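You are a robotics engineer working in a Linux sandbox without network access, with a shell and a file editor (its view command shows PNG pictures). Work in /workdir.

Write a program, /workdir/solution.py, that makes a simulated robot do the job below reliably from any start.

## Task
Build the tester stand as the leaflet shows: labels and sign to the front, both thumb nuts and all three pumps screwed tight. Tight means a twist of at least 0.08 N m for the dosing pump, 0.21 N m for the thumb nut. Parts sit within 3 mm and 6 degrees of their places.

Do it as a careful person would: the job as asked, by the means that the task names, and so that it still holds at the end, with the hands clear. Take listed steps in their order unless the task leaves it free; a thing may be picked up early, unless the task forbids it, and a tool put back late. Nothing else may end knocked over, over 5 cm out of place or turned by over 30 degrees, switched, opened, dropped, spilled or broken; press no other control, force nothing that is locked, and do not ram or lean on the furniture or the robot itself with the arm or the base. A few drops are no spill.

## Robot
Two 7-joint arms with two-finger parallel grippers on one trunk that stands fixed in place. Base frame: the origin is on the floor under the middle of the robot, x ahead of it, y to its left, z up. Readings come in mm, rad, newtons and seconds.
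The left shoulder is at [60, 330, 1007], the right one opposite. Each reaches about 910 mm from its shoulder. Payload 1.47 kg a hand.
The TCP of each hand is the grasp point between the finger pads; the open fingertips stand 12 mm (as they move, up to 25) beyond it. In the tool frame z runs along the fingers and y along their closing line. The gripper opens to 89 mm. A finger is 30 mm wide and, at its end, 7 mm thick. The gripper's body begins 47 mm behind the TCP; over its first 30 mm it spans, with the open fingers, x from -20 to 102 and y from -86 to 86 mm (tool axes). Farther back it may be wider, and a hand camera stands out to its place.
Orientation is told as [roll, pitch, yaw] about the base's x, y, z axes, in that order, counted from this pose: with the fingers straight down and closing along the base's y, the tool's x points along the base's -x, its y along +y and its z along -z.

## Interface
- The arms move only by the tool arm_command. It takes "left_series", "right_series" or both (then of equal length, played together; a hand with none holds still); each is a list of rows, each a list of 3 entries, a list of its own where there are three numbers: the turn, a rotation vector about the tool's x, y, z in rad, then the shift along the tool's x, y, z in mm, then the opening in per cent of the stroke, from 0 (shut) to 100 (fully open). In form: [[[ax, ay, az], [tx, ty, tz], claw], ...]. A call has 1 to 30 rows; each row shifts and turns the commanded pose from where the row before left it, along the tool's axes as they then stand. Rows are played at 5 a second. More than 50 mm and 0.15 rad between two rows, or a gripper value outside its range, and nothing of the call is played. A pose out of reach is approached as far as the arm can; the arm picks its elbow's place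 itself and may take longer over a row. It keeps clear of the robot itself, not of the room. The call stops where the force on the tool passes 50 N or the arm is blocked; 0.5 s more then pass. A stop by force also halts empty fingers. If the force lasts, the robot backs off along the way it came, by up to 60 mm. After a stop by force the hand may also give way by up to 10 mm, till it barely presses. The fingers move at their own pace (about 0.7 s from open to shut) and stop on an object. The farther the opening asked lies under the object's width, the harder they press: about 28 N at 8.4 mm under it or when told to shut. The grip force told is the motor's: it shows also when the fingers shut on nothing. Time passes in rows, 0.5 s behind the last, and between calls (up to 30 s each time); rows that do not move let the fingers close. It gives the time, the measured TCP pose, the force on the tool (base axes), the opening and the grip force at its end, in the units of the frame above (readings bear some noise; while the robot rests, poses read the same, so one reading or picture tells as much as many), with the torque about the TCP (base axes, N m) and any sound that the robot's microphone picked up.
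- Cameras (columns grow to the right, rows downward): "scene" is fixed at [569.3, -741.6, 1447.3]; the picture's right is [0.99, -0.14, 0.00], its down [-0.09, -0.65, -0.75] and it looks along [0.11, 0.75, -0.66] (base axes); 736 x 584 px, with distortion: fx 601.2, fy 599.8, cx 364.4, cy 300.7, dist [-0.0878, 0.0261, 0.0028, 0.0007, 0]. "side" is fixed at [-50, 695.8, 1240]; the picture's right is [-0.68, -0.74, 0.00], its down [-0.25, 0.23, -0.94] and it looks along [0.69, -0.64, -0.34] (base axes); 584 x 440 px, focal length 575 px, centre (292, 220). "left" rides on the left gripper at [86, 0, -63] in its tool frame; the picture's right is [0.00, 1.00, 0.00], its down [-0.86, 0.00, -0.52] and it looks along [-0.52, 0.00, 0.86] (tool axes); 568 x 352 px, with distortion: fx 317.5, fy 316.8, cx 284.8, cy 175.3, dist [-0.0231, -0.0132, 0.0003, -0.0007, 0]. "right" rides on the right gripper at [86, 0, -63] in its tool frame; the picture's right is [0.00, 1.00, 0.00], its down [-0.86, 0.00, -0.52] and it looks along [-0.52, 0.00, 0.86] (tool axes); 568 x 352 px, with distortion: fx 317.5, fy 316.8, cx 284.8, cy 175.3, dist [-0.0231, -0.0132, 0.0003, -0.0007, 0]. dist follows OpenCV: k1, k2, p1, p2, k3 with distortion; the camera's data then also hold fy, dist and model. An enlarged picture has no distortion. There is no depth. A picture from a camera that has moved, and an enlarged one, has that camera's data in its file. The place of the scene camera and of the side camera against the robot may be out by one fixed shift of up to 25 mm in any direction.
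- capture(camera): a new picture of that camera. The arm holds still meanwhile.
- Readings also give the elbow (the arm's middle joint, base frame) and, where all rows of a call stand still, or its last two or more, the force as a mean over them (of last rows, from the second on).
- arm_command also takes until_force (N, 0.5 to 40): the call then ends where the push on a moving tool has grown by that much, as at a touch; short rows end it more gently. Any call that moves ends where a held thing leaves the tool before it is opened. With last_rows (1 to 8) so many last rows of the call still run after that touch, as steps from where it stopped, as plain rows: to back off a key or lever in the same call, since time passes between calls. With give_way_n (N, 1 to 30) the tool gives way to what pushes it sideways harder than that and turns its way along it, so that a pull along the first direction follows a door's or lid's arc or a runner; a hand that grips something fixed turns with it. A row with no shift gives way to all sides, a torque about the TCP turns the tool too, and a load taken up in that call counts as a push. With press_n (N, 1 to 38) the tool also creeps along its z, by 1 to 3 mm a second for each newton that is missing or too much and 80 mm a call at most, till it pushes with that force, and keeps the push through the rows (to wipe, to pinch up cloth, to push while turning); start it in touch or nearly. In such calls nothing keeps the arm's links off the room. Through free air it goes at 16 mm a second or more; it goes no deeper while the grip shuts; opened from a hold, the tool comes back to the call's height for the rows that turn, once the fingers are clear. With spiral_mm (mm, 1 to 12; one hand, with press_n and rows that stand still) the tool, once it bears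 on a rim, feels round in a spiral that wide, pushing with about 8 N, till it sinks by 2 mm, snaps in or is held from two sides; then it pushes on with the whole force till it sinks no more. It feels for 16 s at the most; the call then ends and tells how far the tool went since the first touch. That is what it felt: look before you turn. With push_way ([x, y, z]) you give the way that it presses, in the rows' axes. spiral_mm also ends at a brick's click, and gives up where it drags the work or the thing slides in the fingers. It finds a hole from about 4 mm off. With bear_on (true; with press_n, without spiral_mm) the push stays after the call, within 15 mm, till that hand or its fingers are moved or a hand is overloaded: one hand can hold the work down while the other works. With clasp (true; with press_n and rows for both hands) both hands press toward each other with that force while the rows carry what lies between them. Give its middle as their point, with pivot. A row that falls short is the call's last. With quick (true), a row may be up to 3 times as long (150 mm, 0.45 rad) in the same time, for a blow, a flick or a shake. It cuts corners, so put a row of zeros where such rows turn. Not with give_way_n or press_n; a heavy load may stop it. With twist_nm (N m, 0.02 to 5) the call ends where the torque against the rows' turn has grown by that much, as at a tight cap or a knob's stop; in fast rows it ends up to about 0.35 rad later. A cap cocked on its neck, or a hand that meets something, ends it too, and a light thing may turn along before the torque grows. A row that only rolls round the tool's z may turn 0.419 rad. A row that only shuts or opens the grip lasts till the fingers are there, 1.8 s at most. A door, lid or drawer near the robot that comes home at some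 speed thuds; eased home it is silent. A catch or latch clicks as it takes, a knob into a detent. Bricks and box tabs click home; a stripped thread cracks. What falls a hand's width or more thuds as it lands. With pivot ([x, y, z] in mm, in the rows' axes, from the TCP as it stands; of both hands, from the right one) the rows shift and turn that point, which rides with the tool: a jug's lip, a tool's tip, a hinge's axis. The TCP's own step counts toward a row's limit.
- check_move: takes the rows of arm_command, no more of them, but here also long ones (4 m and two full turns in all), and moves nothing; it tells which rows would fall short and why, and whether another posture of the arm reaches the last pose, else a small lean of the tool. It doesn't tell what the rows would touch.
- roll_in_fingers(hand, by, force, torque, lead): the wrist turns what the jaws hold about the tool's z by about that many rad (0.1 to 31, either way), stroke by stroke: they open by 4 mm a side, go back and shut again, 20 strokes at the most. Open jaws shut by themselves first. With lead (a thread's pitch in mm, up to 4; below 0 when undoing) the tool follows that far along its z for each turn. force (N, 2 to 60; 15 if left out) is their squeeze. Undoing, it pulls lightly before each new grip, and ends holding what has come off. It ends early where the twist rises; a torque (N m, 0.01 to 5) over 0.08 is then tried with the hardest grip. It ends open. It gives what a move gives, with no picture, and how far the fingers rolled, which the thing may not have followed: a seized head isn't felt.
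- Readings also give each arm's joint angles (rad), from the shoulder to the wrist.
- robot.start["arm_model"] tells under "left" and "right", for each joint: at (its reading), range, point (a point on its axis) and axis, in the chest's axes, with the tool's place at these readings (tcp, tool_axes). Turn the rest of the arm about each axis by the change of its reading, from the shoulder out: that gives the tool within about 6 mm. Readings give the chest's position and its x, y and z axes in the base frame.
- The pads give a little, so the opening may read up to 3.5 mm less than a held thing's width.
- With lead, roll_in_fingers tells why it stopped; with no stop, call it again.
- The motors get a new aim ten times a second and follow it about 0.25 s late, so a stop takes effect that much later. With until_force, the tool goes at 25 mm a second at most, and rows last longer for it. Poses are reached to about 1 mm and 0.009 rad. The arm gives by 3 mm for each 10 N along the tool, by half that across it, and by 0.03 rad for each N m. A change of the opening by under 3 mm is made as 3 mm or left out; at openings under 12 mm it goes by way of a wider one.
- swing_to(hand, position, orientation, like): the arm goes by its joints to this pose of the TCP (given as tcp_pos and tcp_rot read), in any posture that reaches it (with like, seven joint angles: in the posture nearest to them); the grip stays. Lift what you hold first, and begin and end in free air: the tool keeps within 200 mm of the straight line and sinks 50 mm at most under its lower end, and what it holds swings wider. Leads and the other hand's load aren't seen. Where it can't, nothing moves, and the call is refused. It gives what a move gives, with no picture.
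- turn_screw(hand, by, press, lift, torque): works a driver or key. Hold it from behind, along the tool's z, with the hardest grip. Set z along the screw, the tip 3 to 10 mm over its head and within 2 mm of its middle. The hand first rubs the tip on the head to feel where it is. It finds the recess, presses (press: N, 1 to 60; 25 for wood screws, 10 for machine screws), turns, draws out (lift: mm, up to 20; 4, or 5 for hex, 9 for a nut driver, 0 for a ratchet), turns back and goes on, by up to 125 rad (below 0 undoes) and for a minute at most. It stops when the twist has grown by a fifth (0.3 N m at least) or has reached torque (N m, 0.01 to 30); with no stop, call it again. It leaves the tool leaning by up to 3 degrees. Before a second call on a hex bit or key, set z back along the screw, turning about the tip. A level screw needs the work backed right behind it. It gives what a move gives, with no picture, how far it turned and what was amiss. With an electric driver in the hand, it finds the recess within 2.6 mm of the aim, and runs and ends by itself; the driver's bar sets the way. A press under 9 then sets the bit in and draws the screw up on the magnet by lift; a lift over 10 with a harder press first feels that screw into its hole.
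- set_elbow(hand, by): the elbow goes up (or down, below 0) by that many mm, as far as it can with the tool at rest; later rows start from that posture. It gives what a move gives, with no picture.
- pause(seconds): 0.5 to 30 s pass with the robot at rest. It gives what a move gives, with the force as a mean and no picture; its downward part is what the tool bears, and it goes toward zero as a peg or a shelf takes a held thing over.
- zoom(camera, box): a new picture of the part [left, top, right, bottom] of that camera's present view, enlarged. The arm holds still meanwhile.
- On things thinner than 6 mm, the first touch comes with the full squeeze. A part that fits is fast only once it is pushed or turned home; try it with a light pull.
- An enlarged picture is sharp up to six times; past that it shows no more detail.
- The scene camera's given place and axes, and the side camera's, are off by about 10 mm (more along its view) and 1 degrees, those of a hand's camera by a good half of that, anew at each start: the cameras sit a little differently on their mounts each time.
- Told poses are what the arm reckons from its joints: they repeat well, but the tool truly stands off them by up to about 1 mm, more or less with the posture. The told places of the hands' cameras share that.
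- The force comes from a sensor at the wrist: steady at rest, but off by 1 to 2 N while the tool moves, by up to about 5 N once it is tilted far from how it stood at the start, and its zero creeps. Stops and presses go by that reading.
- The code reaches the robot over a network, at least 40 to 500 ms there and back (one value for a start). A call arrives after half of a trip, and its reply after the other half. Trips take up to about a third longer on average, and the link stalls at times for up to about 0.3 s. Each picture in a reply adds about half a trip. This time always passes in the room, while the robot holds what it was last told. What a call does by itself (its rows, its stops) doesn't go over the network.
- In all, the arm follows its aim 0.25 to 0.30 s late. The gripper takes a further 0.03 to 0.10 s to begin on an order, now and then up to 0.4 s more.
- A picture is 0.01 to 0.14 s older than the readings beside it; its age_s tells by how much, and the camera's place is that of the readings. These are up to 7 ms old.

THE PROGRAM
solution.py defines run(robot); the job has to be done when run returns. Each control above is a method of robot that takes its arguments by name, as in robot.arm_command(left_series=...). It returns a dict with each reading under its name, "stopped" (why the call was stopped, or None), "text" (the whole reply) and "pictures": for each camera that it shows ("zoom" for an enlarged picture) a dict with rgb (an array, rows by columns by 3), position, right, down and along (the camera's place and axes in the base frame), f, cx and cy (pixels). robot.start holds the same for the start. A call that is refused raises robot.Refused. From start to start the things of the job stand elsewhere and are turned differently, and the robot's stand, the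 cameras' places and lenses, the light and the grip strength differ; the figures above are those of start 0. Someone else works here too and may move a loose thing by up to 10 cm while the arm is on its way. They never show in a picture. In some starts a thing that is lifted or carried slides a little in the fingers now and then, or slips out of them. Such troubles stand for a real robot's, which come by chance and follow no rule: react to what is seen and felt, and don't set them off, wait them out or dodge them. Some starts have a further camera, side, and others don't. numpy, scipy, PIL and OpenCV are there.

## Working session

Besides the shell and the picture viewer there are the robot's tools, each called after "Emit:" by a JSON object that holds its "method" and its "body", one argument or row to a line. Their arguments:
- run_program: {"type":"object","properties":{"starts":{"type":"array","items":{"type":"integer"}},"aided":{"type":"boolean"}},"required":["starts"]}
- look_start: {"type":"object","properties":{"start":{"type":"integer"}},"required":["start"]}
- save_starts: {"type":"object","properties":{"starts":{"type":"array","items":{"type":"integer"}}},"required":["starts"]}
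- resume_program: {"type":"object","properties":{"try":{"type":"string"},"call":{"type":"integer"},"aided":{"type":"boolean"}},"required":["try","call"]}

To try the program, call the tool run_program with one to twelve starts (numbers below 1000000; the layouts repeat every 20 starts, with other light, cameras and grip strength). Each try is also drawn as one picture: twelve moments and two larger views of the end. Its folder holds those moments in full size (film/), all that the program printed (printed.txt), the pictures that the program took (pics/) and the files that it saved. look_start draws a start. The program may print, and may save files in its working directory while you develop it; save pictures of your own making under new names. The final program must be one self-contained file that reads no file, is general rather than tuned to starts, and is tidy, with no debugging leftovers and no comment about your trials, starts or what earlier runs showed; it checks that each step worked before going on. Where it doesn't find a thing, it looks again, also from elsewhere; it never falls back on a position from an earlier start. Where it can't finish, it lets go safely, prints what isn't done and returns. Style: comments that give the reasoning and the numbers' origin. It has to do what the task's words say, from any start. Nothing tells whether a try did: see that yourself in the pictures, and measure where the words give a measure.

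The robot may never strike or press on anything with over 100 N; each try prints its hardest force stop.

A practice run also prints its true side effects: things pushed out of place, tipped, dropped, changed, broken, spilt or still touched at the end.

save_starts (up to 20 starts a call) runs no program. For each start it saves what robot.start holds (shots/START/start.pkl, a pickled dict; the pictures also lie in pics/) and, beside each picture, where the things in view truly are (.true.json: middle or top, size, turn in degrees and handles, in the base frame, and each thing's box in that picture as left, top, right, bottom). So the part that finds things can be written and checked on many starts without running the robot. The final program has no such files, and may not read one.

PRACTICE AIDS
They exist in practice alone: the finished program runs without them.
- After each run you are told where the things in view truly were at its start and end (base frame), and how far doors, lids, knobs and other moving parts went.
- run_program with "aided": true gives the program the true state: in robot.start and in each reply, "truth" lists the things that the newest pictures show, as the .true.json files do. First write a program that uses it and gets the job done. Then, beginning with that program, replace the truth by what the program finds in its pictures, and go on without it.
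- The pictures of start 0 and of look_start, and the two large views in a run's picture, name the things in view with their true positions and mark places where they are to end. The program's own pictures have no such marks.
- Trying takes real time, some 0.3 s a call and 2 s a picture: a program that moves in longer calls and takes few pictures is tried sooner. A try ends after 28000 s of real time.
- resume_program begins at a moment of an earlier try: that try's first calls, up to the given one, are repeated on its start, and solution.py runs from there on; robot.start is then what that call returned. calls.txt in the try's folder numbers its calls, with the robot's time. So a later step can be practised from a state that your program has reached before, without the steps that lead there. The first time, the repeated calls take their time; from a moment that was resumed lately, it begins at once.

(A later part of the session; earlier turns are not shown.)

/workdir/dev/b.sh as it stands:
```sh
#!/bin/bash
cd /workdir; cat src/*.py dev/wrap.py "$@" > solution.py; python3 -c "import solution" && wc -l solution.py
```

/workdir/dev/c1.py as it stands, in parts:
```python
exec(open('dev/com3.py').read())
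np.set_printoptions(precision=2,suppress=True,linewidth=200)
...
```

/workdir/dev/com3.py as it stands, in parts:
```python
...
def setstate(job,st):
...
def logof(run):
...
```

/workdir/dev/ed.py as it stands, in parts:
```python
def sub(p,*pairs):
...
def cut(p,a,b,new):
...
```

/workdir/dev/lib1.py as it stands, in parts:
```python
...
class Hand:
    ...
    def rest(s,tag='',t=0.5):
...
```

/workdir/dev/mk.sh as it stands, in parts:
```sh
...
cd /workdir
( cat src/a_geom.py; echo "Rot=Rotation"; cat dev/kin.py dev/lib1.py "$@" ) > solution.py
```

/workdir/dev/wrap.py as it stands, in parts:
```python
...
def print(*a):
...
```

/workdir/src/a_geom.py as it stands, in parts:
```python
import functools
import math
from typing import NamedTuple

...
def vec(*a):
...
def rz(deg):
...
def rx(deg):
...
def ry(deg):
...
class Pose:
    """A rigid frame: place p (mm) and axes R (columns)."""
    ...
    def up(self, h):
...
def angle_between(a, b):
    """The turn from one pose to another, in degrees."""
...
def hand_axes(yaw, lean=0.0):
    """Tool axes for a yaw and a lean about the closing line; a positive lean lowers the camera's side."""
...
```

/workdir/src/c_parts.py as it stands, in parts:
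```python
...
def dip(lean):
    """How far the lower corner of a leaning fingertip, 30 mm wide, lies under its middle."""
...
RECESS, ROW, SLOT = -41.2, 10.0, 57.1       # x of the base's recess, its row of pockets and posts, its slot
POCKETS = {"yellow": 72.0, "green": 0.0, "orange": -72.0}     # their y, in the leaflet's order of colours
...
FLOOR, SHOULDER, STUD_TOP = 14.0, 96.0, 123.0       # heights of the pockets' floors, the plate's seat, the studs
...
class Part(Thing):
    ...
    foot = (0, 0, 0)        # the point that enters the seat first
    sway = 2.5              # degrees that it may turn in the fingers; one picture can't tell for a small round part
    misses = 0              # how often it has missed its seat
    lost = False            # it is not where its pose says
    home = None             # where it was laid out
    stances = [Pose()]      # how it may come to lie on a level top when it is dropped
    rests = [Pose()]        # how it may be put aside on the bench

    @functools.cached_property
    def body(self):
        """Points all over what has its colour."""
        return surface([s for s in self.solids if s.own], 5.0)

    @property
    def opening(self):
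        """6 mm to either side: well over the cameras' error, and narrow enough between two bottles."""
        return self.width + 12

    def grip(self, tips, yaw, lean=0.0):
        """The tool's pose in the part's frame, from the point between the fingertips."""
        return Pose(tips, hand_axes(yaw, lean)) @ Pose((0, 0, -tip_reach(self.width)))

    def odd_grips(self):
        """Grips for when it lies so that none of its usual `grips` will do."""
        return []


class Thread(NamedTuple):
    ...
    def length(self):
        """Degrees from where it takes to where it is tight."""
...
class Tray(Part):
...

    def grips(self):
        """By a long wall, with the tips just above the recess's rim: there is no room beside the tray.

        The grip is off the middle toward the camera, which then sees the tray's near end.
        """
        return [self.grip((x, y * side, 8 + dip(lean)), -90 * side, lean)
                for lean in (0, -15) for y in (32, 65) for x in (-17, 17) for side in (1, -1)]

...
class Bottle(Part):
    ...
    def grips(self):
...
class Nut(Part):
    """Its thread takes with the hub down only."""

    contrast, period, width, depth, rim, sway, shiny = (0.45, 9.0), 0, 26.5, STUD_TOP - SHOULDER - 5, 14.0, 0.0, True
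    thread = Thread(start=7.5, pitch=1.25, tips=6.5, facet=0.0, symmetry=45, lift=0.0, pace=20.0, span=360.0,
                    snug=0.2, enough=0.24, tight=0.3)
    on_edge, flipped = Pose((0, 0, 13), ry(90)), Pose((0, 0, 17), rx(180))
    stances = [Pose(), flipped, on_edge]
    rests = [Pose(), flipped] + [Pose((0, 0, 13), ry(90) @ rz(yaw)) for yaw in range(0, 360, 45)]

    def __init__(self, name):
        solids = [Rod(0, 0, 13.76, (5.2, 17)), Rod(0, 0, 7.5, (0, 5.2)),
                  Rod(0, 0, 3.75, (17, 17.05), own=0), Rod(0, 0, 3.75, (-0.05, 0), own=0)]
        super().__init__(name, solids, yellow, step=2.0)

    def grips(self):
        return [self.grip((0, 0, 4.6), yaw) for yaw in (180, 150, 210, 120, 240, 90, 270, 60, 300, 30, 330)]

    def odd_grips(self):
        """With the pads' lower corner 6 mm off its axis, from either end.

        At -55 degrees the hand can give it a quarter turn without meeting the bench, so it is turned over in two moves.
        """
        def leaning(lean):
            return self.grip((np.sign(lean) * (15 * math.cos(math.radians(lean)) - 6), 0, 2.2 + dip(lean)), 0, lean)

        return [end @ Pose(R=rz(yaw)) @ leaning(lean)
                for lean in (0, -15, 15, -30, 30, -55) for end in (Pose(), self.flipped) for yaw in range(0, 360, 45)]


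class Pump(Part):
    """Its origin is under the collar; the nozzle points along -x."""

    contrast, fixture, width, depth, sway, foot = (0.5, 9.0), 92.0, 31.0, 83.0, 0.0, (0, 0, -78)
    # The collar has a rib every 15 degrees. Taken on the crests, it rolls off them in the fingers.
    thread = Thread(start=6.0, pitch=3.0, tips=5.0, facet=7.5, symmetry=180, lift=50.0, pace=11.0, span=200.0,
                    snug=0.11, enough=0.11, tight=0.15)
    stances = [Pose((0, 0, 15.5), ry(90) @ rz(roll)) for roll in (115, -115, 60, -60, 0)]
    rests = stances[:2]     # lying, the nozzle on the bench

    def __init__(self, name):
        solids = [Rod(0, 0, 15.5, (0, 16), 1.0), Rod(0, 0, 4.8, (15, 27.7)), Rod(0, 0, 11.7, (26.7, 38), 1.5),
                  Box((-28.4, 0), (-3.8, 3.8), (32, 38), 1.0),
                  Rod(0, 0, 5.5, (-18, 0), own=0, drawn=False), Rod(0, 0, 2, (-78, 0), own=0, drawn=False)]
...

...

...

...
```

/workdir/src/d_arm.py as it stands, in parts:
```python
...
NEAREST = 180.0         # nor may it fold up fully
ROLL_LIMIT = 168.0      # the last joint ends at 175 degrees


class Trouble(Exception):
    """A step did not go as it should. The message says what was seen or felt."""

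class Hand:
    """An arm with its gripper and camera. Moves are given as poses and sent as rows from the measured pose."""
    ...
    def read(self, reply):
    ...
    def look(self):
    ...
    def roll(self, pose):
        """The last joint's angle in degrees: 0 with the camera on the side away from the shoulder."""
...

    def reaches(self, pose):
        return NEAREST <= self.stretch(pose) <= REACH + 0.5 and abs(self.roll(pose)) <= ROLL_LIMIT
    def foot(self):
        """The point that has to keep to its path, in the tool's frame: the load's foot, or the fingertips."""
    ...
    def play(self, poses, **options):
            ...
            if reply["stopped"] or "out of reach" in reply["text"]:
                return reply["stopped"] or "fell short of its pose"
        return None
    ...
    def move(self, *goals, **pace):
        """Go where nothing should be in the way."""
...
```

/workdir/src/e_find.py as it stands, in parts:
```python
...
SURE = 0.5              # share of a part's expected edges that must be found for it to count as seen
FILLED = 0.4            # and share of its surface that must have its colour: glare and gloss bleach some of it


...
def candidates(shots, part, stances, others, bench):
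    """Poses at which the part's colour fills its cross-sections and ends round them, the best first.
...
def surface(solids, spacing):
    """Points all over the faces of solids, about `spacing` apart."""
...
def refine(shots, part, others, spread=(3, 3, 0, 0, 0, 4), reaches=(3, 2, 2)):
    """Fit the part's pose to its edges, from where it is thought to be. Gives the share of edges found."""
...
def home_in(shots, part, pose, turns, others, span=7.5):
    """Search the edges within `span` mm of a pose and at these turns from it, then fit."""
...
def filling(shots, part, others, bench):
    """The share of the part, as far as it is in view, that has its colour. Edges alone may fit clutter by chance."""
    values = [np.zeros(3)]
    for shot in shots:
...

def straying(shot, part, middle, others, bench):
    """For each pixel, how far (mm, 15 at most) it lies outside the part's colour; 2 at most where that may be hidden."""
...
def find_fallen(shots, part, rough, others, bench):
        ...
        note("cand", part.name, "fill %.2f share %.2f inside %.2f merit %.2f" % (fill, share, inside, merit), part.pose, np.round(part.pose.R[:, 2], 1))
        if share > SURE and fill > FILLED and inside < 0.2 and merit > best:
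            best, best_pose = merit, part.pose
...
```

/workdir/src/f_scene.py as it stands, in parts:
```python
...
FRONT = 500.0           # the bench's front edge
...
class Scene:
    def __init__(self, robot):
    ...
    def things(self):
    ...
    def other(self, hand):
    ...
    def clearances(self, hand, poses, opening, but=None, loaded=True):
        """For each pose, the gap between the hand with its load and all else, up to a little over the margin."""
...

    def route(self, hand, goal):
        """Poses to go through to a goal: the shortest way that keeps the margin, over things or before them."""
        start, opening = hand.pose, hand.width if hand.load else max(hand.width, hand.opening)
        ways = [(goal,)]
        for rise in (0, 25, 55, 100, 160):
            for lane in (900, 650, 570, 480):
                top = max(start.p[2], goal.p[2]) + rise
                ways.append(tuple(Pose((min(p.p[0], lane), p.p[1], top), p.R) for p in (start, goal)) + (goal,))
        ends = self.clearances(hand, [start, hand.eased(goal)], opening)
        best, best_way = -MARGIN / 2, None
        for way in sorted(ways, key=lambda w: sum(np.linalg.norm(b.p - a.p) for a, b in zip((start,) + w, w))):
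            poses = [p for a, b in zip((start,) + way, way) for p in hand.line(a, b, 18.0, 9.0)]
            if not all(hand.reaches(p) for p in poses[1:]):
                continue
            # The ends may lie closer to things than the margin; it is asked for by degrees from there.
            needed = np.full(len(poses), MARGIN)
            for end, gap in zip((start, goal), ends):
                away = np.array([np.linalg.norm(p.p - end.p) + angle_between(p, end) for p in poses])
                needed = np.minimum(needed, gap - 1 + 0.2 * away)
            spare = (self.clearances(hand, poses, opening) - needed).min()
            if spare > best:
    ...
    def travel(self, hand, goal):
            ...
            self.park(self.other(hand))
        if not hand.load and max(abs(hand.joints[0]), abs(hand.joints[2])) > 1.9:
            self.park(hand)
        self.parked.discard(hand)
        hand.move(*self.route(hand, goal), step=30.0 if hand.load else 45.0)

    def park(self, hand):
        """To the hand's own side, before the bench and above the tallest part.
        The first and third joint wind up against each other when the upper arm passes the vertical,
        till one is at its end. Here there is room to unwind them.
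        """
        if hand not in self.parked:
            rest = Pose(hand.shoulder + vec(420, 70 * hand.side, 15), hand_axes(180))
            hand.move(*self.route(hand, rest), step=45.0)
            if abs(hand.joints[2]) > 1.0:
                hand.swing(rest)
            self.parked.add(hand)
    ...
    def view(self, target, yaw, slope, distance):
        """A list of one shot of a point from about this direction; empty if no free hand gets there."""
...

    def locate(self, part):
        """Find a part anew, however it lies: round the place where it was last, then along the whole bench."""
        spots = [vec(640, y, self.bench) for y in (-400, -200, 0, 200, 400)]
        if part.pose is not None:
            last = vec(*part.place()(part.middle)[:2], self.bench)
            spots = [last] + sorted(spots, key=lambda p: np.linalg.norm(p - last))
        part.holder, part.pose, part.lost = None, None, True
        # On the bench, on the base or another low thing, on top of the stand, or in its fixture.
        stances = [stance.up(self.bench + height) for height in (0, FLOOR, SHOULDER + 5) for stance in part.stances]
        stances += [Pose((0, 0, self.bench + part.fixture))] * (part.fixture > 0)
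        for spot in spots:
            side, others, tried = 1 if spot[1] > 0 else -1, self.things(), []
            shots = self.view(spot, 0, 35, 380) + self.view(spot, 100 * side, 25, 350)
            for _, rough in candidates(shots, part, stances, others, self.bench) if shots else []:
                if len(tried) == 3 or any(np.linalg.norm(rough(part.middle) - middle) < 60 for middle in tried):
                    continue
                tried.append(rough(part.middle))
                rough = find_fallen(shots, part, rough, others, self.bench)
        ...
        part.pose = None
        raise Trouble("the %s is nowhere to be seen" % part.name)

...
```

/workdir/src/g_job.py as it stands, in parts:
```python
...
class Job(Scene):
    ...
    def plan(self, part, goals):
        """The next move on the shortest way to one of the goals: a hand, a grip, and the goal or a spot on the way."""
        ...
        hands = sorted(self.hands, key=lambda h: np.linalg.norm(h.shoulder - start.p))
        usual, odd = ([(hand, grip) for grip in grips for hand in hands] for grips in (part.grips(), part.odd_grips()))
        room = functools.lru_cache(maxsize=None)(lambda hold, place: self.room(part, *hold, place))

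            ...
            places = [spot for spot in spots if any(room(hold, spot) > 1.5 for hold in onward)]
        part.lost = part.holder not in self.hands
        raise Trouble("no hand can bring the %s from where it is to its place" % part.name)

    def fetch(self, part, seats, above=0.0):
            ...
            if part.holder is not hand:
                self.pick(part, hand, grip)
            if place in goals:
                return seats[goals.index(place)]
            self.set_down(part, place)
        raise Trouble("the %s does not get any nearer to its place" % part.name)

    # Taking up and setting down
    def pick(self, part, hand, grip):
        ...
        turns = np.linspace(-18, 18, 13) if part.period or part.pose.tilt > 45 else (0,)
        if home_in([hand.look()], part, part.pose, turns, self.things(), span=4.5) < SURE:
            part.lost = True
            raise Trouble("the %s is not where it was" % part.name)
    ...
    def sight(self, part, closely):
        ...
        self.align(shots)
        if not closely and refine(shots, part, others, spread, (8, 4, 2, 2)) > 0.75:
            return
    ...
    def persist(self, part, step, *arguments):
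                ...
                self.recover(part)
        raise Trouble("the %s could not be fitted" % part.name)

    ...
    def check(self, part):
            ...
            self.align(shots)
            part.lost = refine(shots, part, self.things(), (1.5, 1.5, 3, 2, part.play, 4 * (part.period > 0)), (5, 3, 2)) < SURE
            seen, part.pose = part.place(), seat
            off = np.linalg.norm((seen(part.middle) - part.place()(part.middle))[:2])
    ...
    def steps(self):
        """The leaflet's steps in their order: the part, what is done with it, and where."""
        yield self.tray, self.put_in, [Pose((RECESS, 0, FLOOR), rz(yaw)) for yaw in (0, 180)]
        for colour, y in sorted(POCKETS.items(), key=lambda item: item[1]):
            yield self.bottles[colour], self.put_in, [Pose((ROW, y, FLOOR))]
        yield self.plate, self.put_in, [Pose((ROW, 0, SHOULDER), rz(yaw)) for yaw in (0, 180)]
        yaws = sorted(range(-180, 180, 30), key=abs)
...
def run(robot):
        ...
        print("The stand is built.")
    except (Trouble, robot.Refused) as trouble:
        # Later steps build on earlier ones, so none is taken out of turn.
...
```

View /workdir/pics/m1.png

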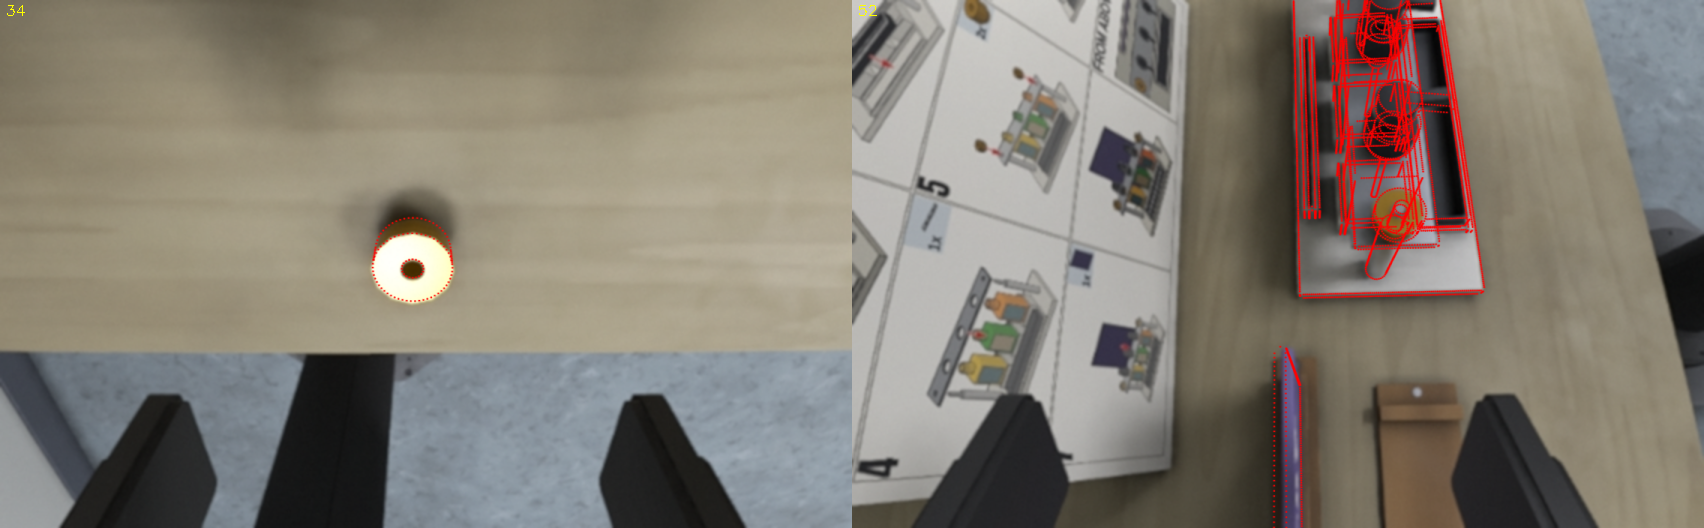

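```bash
cd /workdir; cp -r src dev/old/src_050a; cat > /tmp/e3.py <<'E'
exec(open('/workdir/dev/ed.py').read())
sub('src/a_geom.py','import functools\n','import collections\nimport functools\n')
sub('src/e_find.py','''FILLED = 0.4            # and share of its surface that must have its colour: glare and gloss bleach some of it
''','''PLAIN = 0.85            # above this share the edges alone are proof
FILLED = 0.55           # under it, this share of the part's surface has to show its colour too; gloss pales some
''','''    """The share of the part, as far as it is in view, that has its colour. Edges alone may fit clutter by chance."""
''','''    """The share of the part, as far as it is in view, that has its colour."""
''','''def straying(shot,''','''def recognised(shots, part, others, bench, share):
    """Whether a part is where a fit that found this share of its edges has put it. Edges may fit clutter by chance."""
    return share > PLAIN or (share > SURE and filling(shots, part, others, bench) > FILLED)


def straying(shot,''',
'if share > SURE and fill > FILLED and inside < 0.2 and merit > best:','if merit > best and inside < 0.2 and recognised(shots, part, others, bench, share):')
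sub('src/c_parts.py','''    @functools.cached_property
    def body(self):
        """Points all over what has its colour."""
        return surface([s for s in self.solids if s.own], 5.0)
''','''    def __init__(self, *model, **options):
        super().__init__(*model, **options)
        self.body = surface([s for s in self.solids if s.own], 5.0)     # points all over what has its colour
        self.holds = self.grips(), self.odd_grips()
        self.failures = collections.Counter()       # for each hand and grip, how often it has come to nothing
''','''    def odd_grips(self):
        """Grips for when it lies so that none of its usual `grips` will do."""
''','''    def grips(self):
        """The usual grips, the best first."""
        return []

    def odd_grips(self):
        """Grips for when it lies so that none of those will do."""
''')
cut('src/c_parts.py','''        """With the pads' lower corner 6 mm off its axis''','class Pump(Part)','''        """From either end, with the pads' lower corner just short of its axis: they cover 6 mm of the rim there.

        At -55 degrees the hand can give it a quarter turn, so it is turned over in two moves.
        """
        def leaning(lean, short):
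            return self.grip((np.sign(lean) * (15 * math.cos(math.radians(lean)) - short), 0, 2.2 + dip(lean)), 0, lean)

        return [end @ Pose(R=rz(yaw)) @ leaning(lean, short) for lean in (0, -15, 15, -30, 30, -55)
                for end, short in ((Pose(), 6), (self.flipped, 2)) for yaw in range(0, 360, 45)]


''')
sub('src/c_parts.py','''    on_edge, flipped = Pose((0, 0, 13), ry(90)), Pose((0, 0, 17), rx(180))
    stances = [Pose(), flipped, on_edge]
    rests = [Pose(), flipped] + [Pose((0, 0, 13), ry(90) @ rz(yaw)) for yaw in range(0, 360, 45)]
''','''    flipped = Pose((0, 0, 17), rx(180))
    stances = [Pose(), flipped, Pose((0, 0, 13), ry(90))]
    # On its edge it has to be let go a little above the bench, as the fingers' corners stand out by 2 mm.
    rests = [Pose(), flipped] + [Pose((0, 0, 16.5), ry(90) @ rz(yaw)) for yaw in range(0, 360, 45)]
''')
sub('src/d_arm.py','''class Hand:''','''class Hopeless(Exception):
    """Trouble that another try will not mend."""


class Hand:''','''    def reaches(self, pose):''','''    @property
    def flipped(self):
        """Whether the wrist has bent over to its other side, where `roll` and `stretch` don't hold."""
        return self.joints[5] < 0

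    def reaches(self, pose):''')
cut('src/f_scene.py','    def route(self, hand, goal):','        ends = self.clearances(','''    def route(self, hand, goal):
        """Poses to go through to a goal: the cheapest way that keeps the margin, over things or before them."""
        start, opening = hand.pose, hand.width if hand.load else max(hand.width, hand.opening)

        def cost(way):
            """Its length. With a load that counts the more, the farther this would fall and the nearer the edge it is."""
            points = np.array([pose(hand.foot()) for pose in (start,) + way])
            x, _, z = (points[1:] + points[:-1]).T / 2
            risk = (z - self.bench) / 50 + np.maximum(FRONT + 100 - x, 0) / 20
            return np.linalg.norm(np.diff(points, axis=0), axis=1) @ (1 + bool(hand.load) * risk)

        ways = [(goal,)]
        for rise in (0, 25, 55, 100, 160):
            top = max(start.p[2], goal.p[2]) + rise
            for lane in (900, 650, 610, 570, 480):
                out, before = (Pose((min(p.p[0], lane), p.p[1], top), p.R) for p in (start, goal))
                ways.append((out, before, goal))
                if hand.load and not rise:      # low along the lane, and up only before the goal
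                    ways += [(out.up(-h), before.up(-h), before, goal) for h in np.arange(top - start.p[2], 20, -25)]
''')
sub('src/f_scene.py','for way in sorted(ways, key=lambda w: sum(np.linalg.norm(b.p - a.p) for a, b in zip((start,) + w, w))):','for way in sorted(ways, key=cost):',
'''        if not hand.load and max(abs(hand.joints[0]), abs(hand.joints[2])) > 1.9:
            self.park(hand)
        self.parked.discard(hand)
        hand.move(*self.route(hand, goal), step=30.0 if hand.load else 45.0)
''','''        if not hand.load and (hand.flipped or max(abs(hand.joints[0]), abs(hand.joints[2])) > 1.9):
            self.park(hand)
        for first in (True, False):
            self.parked.discard(hand)
            try:
                return hand.move(*self.route(hand, goal), step=30.0 if hand.load else 45.0)
            except Trouble as trouble:
                if not (first and hand.flipped and SHORT_OF in str(trouble)):
                    raise
                self.park(hand)
''','''        till one is at its end. Here there is room to unwind them.
''','''        till one is at its end. Here there is room to unwind them, and to bring a flipped wrist back.
''','''            hand.move(*self.route(hand, rest), step=45.0)
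            if abs(hand.joints[2]) > 1.0:
''','''            hand.move(*self.route(hand, Pose(rest.p, hand.pose.R) if hand.flipped else rest), step=45.0)
            if hand.flipped or abs(hand.joints[2]) > 1.0 or angle_between(hand.pose, rest) > 5:
''')
sub('src/d_arm.py','or "fell short of its pose"','or SHORT_OF','''# the last joint ends at 175 degrees
''','''# the last joint ends at 175 degrees
SHORT_OF = "it fell short of its pose"
''')
cut('src/f_scene.py','    def locate(self, part):','            for _, rough in candidates(','''    def locate(self, part):
        """Find a part anew, however it lies: round its last place, along the whole bench, then all that from other sides."""
        spots = [vec(640, y, self.bench) for y in (-400, -200, 0, 200, 400)]
        if part.pose is not None:
            last = vec(*part.place()(part.middle)[:2], self.bench)
            spots = [last] + sorted(spots, key=lambda p: np.linalg.norm(p - last))
        part.holder, part.pose, part.lost = None, None, True
        if isinstance(part, Bottle):
            part.label.drawn = False
        # On the bench, on the base or another low thing, on top of the stand, or in its fixture.
        stances = [stance.up(self.bench + height) for height in (0, FLOOR, SHOULDER + 5) for stance in part.stances]
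        stances += [Pose((0, 0, self.bench + part.fixture))] * (part.fixture > 0)
        rounds = ((0, 35, 380), (100, 25, 350)), ((-50, 40, 300), (160, 15, 300)), ((30, 60, 300), (-90, 30, 300))
        for sides, spot in itertools.product(rounds, spots):
            side, others, tried = 1 if spot[1] > 0 else -1, self.things(), []
            shots = [shot for yaw, slope, distance in sides for shot in self.view(spot, yaw * side, slope, distance)]
''')
sub('src/a_geom.py','import math\n','import itertools\nimport math\n')
sub('src/f_scene.py','raise Trouble("the %s is nowhere to be seen" % part.name)','raise Hopeless("the %s is nowhere to be seen" % part.name)')
sub('src/g_job.py','''        usual, odd = ([(hand, grip) for grip in grips for hand in hands] for grips in (part.grips(), part.odd_grips()))
''','''        usual, odd = ([(hand, grip) for grip in grips for hand in hands if part.failures[hand, grip] < 2] for grips in part.holds)
''','''        part.lost = part.holder not in self.hands
''','''        part.lost = part.holder not in self.hands
        part.failures.clear()
''','''                self.pick(part, hand, grip)
''','''                try:
                    self.pick(part, hand, grip)
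                except Trouble:
                    part.failures[hand, grip] += 1
                    raise
''','''        if home_in([hand.look()], part, part.pose, turns, self.things(), span=4.5) < SURE:
''','''        shots, others = [hand.look()], self.things()
        if not recognised(shots, part, others, self.bench, home_in(shots, part, part.pose, turns, others, span=4.5)):
''','''        if not closely and refine(shots, part, others, spread, (8, 4, 2, 2)) > 0.75:''','''        if not closely and refine(shots, part, others, spread, (8, 4, 2, 2)) > 0.75:''',
'''            part.lost = refine(shots, part, self.things(), (1.5, 1.5, 3, 2, part.play, 4 * (part.period > 0)), (5, 3, 2)) < SURE
''','''            others, spread = self.things(), (1.5, 1.5, 3, 2, part.play, 4 * (part.period > 0))
            part.lost = not recognised(shots, part, others, self.bench, refine(shots, part, others, spread, (5, 3, 2)))
''','''        for colour, y in sorted(POCKETS.items(), key=lambda item: item[1]):
            yield self.bottles[colour], self.put_in, [Pose((ROW, y, FLOOR))]
''','''        # The nearest bottle first, so that none is carried over another.
        for colour in sorted(POCKETS, key=lambda c: np.linalg.norm(self.bottles[c].pose.p - self.base.pose.p)):
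            yield self.bottles[colour], self.put_in, [Pose((ROW, POCKETS[colour], FLOOR))]
''','raise Trouble("the %s could not be fitted" % part.name)','raise Hopeless("the %s could not be fitted" % part.name)',
'except (Trouble, robot.Refused) as trouble:','except (Trouble, Hopeless, robot.Refused) as trouble:')
E
python3 /tmp/e3.py
cat > /tmp/rt.py <<'E'
exec(open('dev/com3.py').read())
def note(*a): pass
for run in sys.argv[1:]:
    L,CK=logof(run); j=Job(FakeRobot); setstate(j,CK[0][1]); out=[]
    for part,step,seats in list(j.steps()):
        seats=seats if isinstance(seats,list) else [seats]; above=part.thread.start if hasattr(part,'thread') else 0
        goals=[j.base.pose@s.up(above) for s in seats]
        hand,grip,place=j.plan(part,goals); t=time.time()
        if place not in goals: out.append(part.name[:5]+' VIA'); part.pose=place; hand,grip,place=j.plan(part,goals)
        for h in j.hands: h.pose=Pose(h.shoulder+vec(420,70*h.side,15),hand_axes(180)); h.elbow=h.shoulder+vec(0,0,300)
        j.parked={j.other(hand)}
        hand.pose=(part.pose@grip).up(part.depth+8); hand.width=part.width; hand.load,part.holder,part.pose=part,hand,grip.inv
        Hand.roll_=Hand.roll; hand.joints=[0]*6+[hand.side*math.radians(hand.roll(Pose(hand.pose.p,hand.pose.R)))]
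        way=j.route(hand,(place@grip).up(part.depth+20))
        pts=[np.round(p(hand.foot())-vec(0,0,j.bench)).astype(int) for p in (hand.pose,)+way]
        out.append('%s %s y%.0f: '%(part.name[:5],hand.name[0],(place@grip).yaw)+' '.join('%d,%d,%d'%tuple(p) for p in pts)+' %.1fs'%(time.time()-t))
        hand.load=None; part.holder,part.pose=j.base,seats[goals.index(place)]
    print(run); print('\n'.join('   '+o for o in out))
E
python3 /tmp/rt.py 044_start72 044_start78 043_start66
```

```text
044_start72
   drip  r y90: 681,-311,14 628,-311,40 627,0,40 659,0,40 0.5s
   orang r y-90: 596,192,30 596,192,56 710,-72,56 710,-72,56 0.3s
   yello l y90: 562,304,30 562,304,56 650,72,56 710,72,56 0.3s
   green l y-180: 574,434,30 574,434,56 657,0,56 710,0,56 0.5s
   locki l y90: 684,331,51 610,331,76 610,0,76 610,0,143 710,0,143 1.0s
   thumb r y-180: 525,-281,30 710,-126,150 0.1s
   thumb l y90: 566,-231,30 566,-231,55 610,126,55 610,126,150 709,126,150 0.9s
   dosin r y-172: 756,-370,105 756,-370,163 710,-72,163 710,-72,138 0.2s
   dosin r y-172: 755,-300,105 755,-300,163 710,0,163 710,0,138 0.2s
   dosin r y-172: 755,-230,105 755,-230,163 710,72,163 710,72,138 0.2s
   sign l y90: 769,212,36 769,212,56 757,-80,56 757,-80,56 0.1s
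044_start78
   drip  r y-90: 676,-307,14 631,-307,40 627,-1,40 658,-1,40 0.6s
   orang r y-90: 543,205,30 543,205,56 709,-73,56 709,-73,56 0.3s
   yello l y90: 575,301,30 575,301,56 650,71,56 709,71,56 0.4s
   green l y180: 596,429,30 596,429,56 617,-1,56 709,-1,56 0.6s
   locki l y90: 685,329,51 610,329,76 610,-1,76 610,-1,143 709,-1,143 1.0s
   thumb r y180: 555,-351,30 709,-127,150 0.1s
   thumb l y90: 580,-207,30 580,-207,55 610,125,55 610,125,150 710,125,150 0.9s
   dosin r y-173: 754,-371,105 754,-371,163 709,-73,163 709,-73,138 0.2s
   dosin r y-173: 755,-301,105 755,-301,163 709,-1,163 709,-1,138 0.2s
   dosin r y-173: 755,-231,105 755,-231,163 709,71,163 709,71,138 0.2s
   sign l y90: 769,210,36 769,210,56 757,-81,56 757,-81,56 0.1s
043_start66
   drip  r y-90: 639,-278,14 637,-278,40 627,0,40 658,0,40 0.5s
   orang l y180: 613,252,30 613,252,56 709,-72,56 709,-72,56 0.4s
   yello l y90: 546,298,30 546,298,56 650,72,56 709,72,56 0.3s
   green l y180: 557,398,30 557,398,56 657,0,56 709,0,56 0.4s
   locki l y90: 685,330,51 610,330,76 610,0,76 610,0,143 709,0,143 1.0s
   thumb r y180: 533,-314,30 709,-126,150 0.1s
   thumb l y180: 554,-185,30 554,-185,80 650,126,80 650,126,150 709,126,150 0.7s
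   dosin r y-173: 754,-369,105 754,-369,163 709,-72,163 709,-72,138 0.2s
   dosin r y-173: 754,-299,105 754,-299,163 709,0,163 709,0,138 0.2s
   dosin r y-173: 754,-230,105 754,-230,163 709,72,163 709,72,138 0.2s
   sign l y90: 769,210,36 769,210,56 756,-80,56 756,-80,56 0.1s
```

```bash
cd /workdir; sed -i "s/^_PLAN = .*/_PLAN = dict(P={'drip tray': .3, 'bottle': .3, 'locking plate': .7, 'thumb nut': .6, 'pump': .3}, STEPS=10, FIRST=0)/" dev/h1.py; dev/b.sh dev/h1.py; python3 -m pyflakes solution.py 2>/dev/null | head; python3 -c "import ast;ast.parse(open('solution.py').read())"
```

```text
2145 solution.py
```

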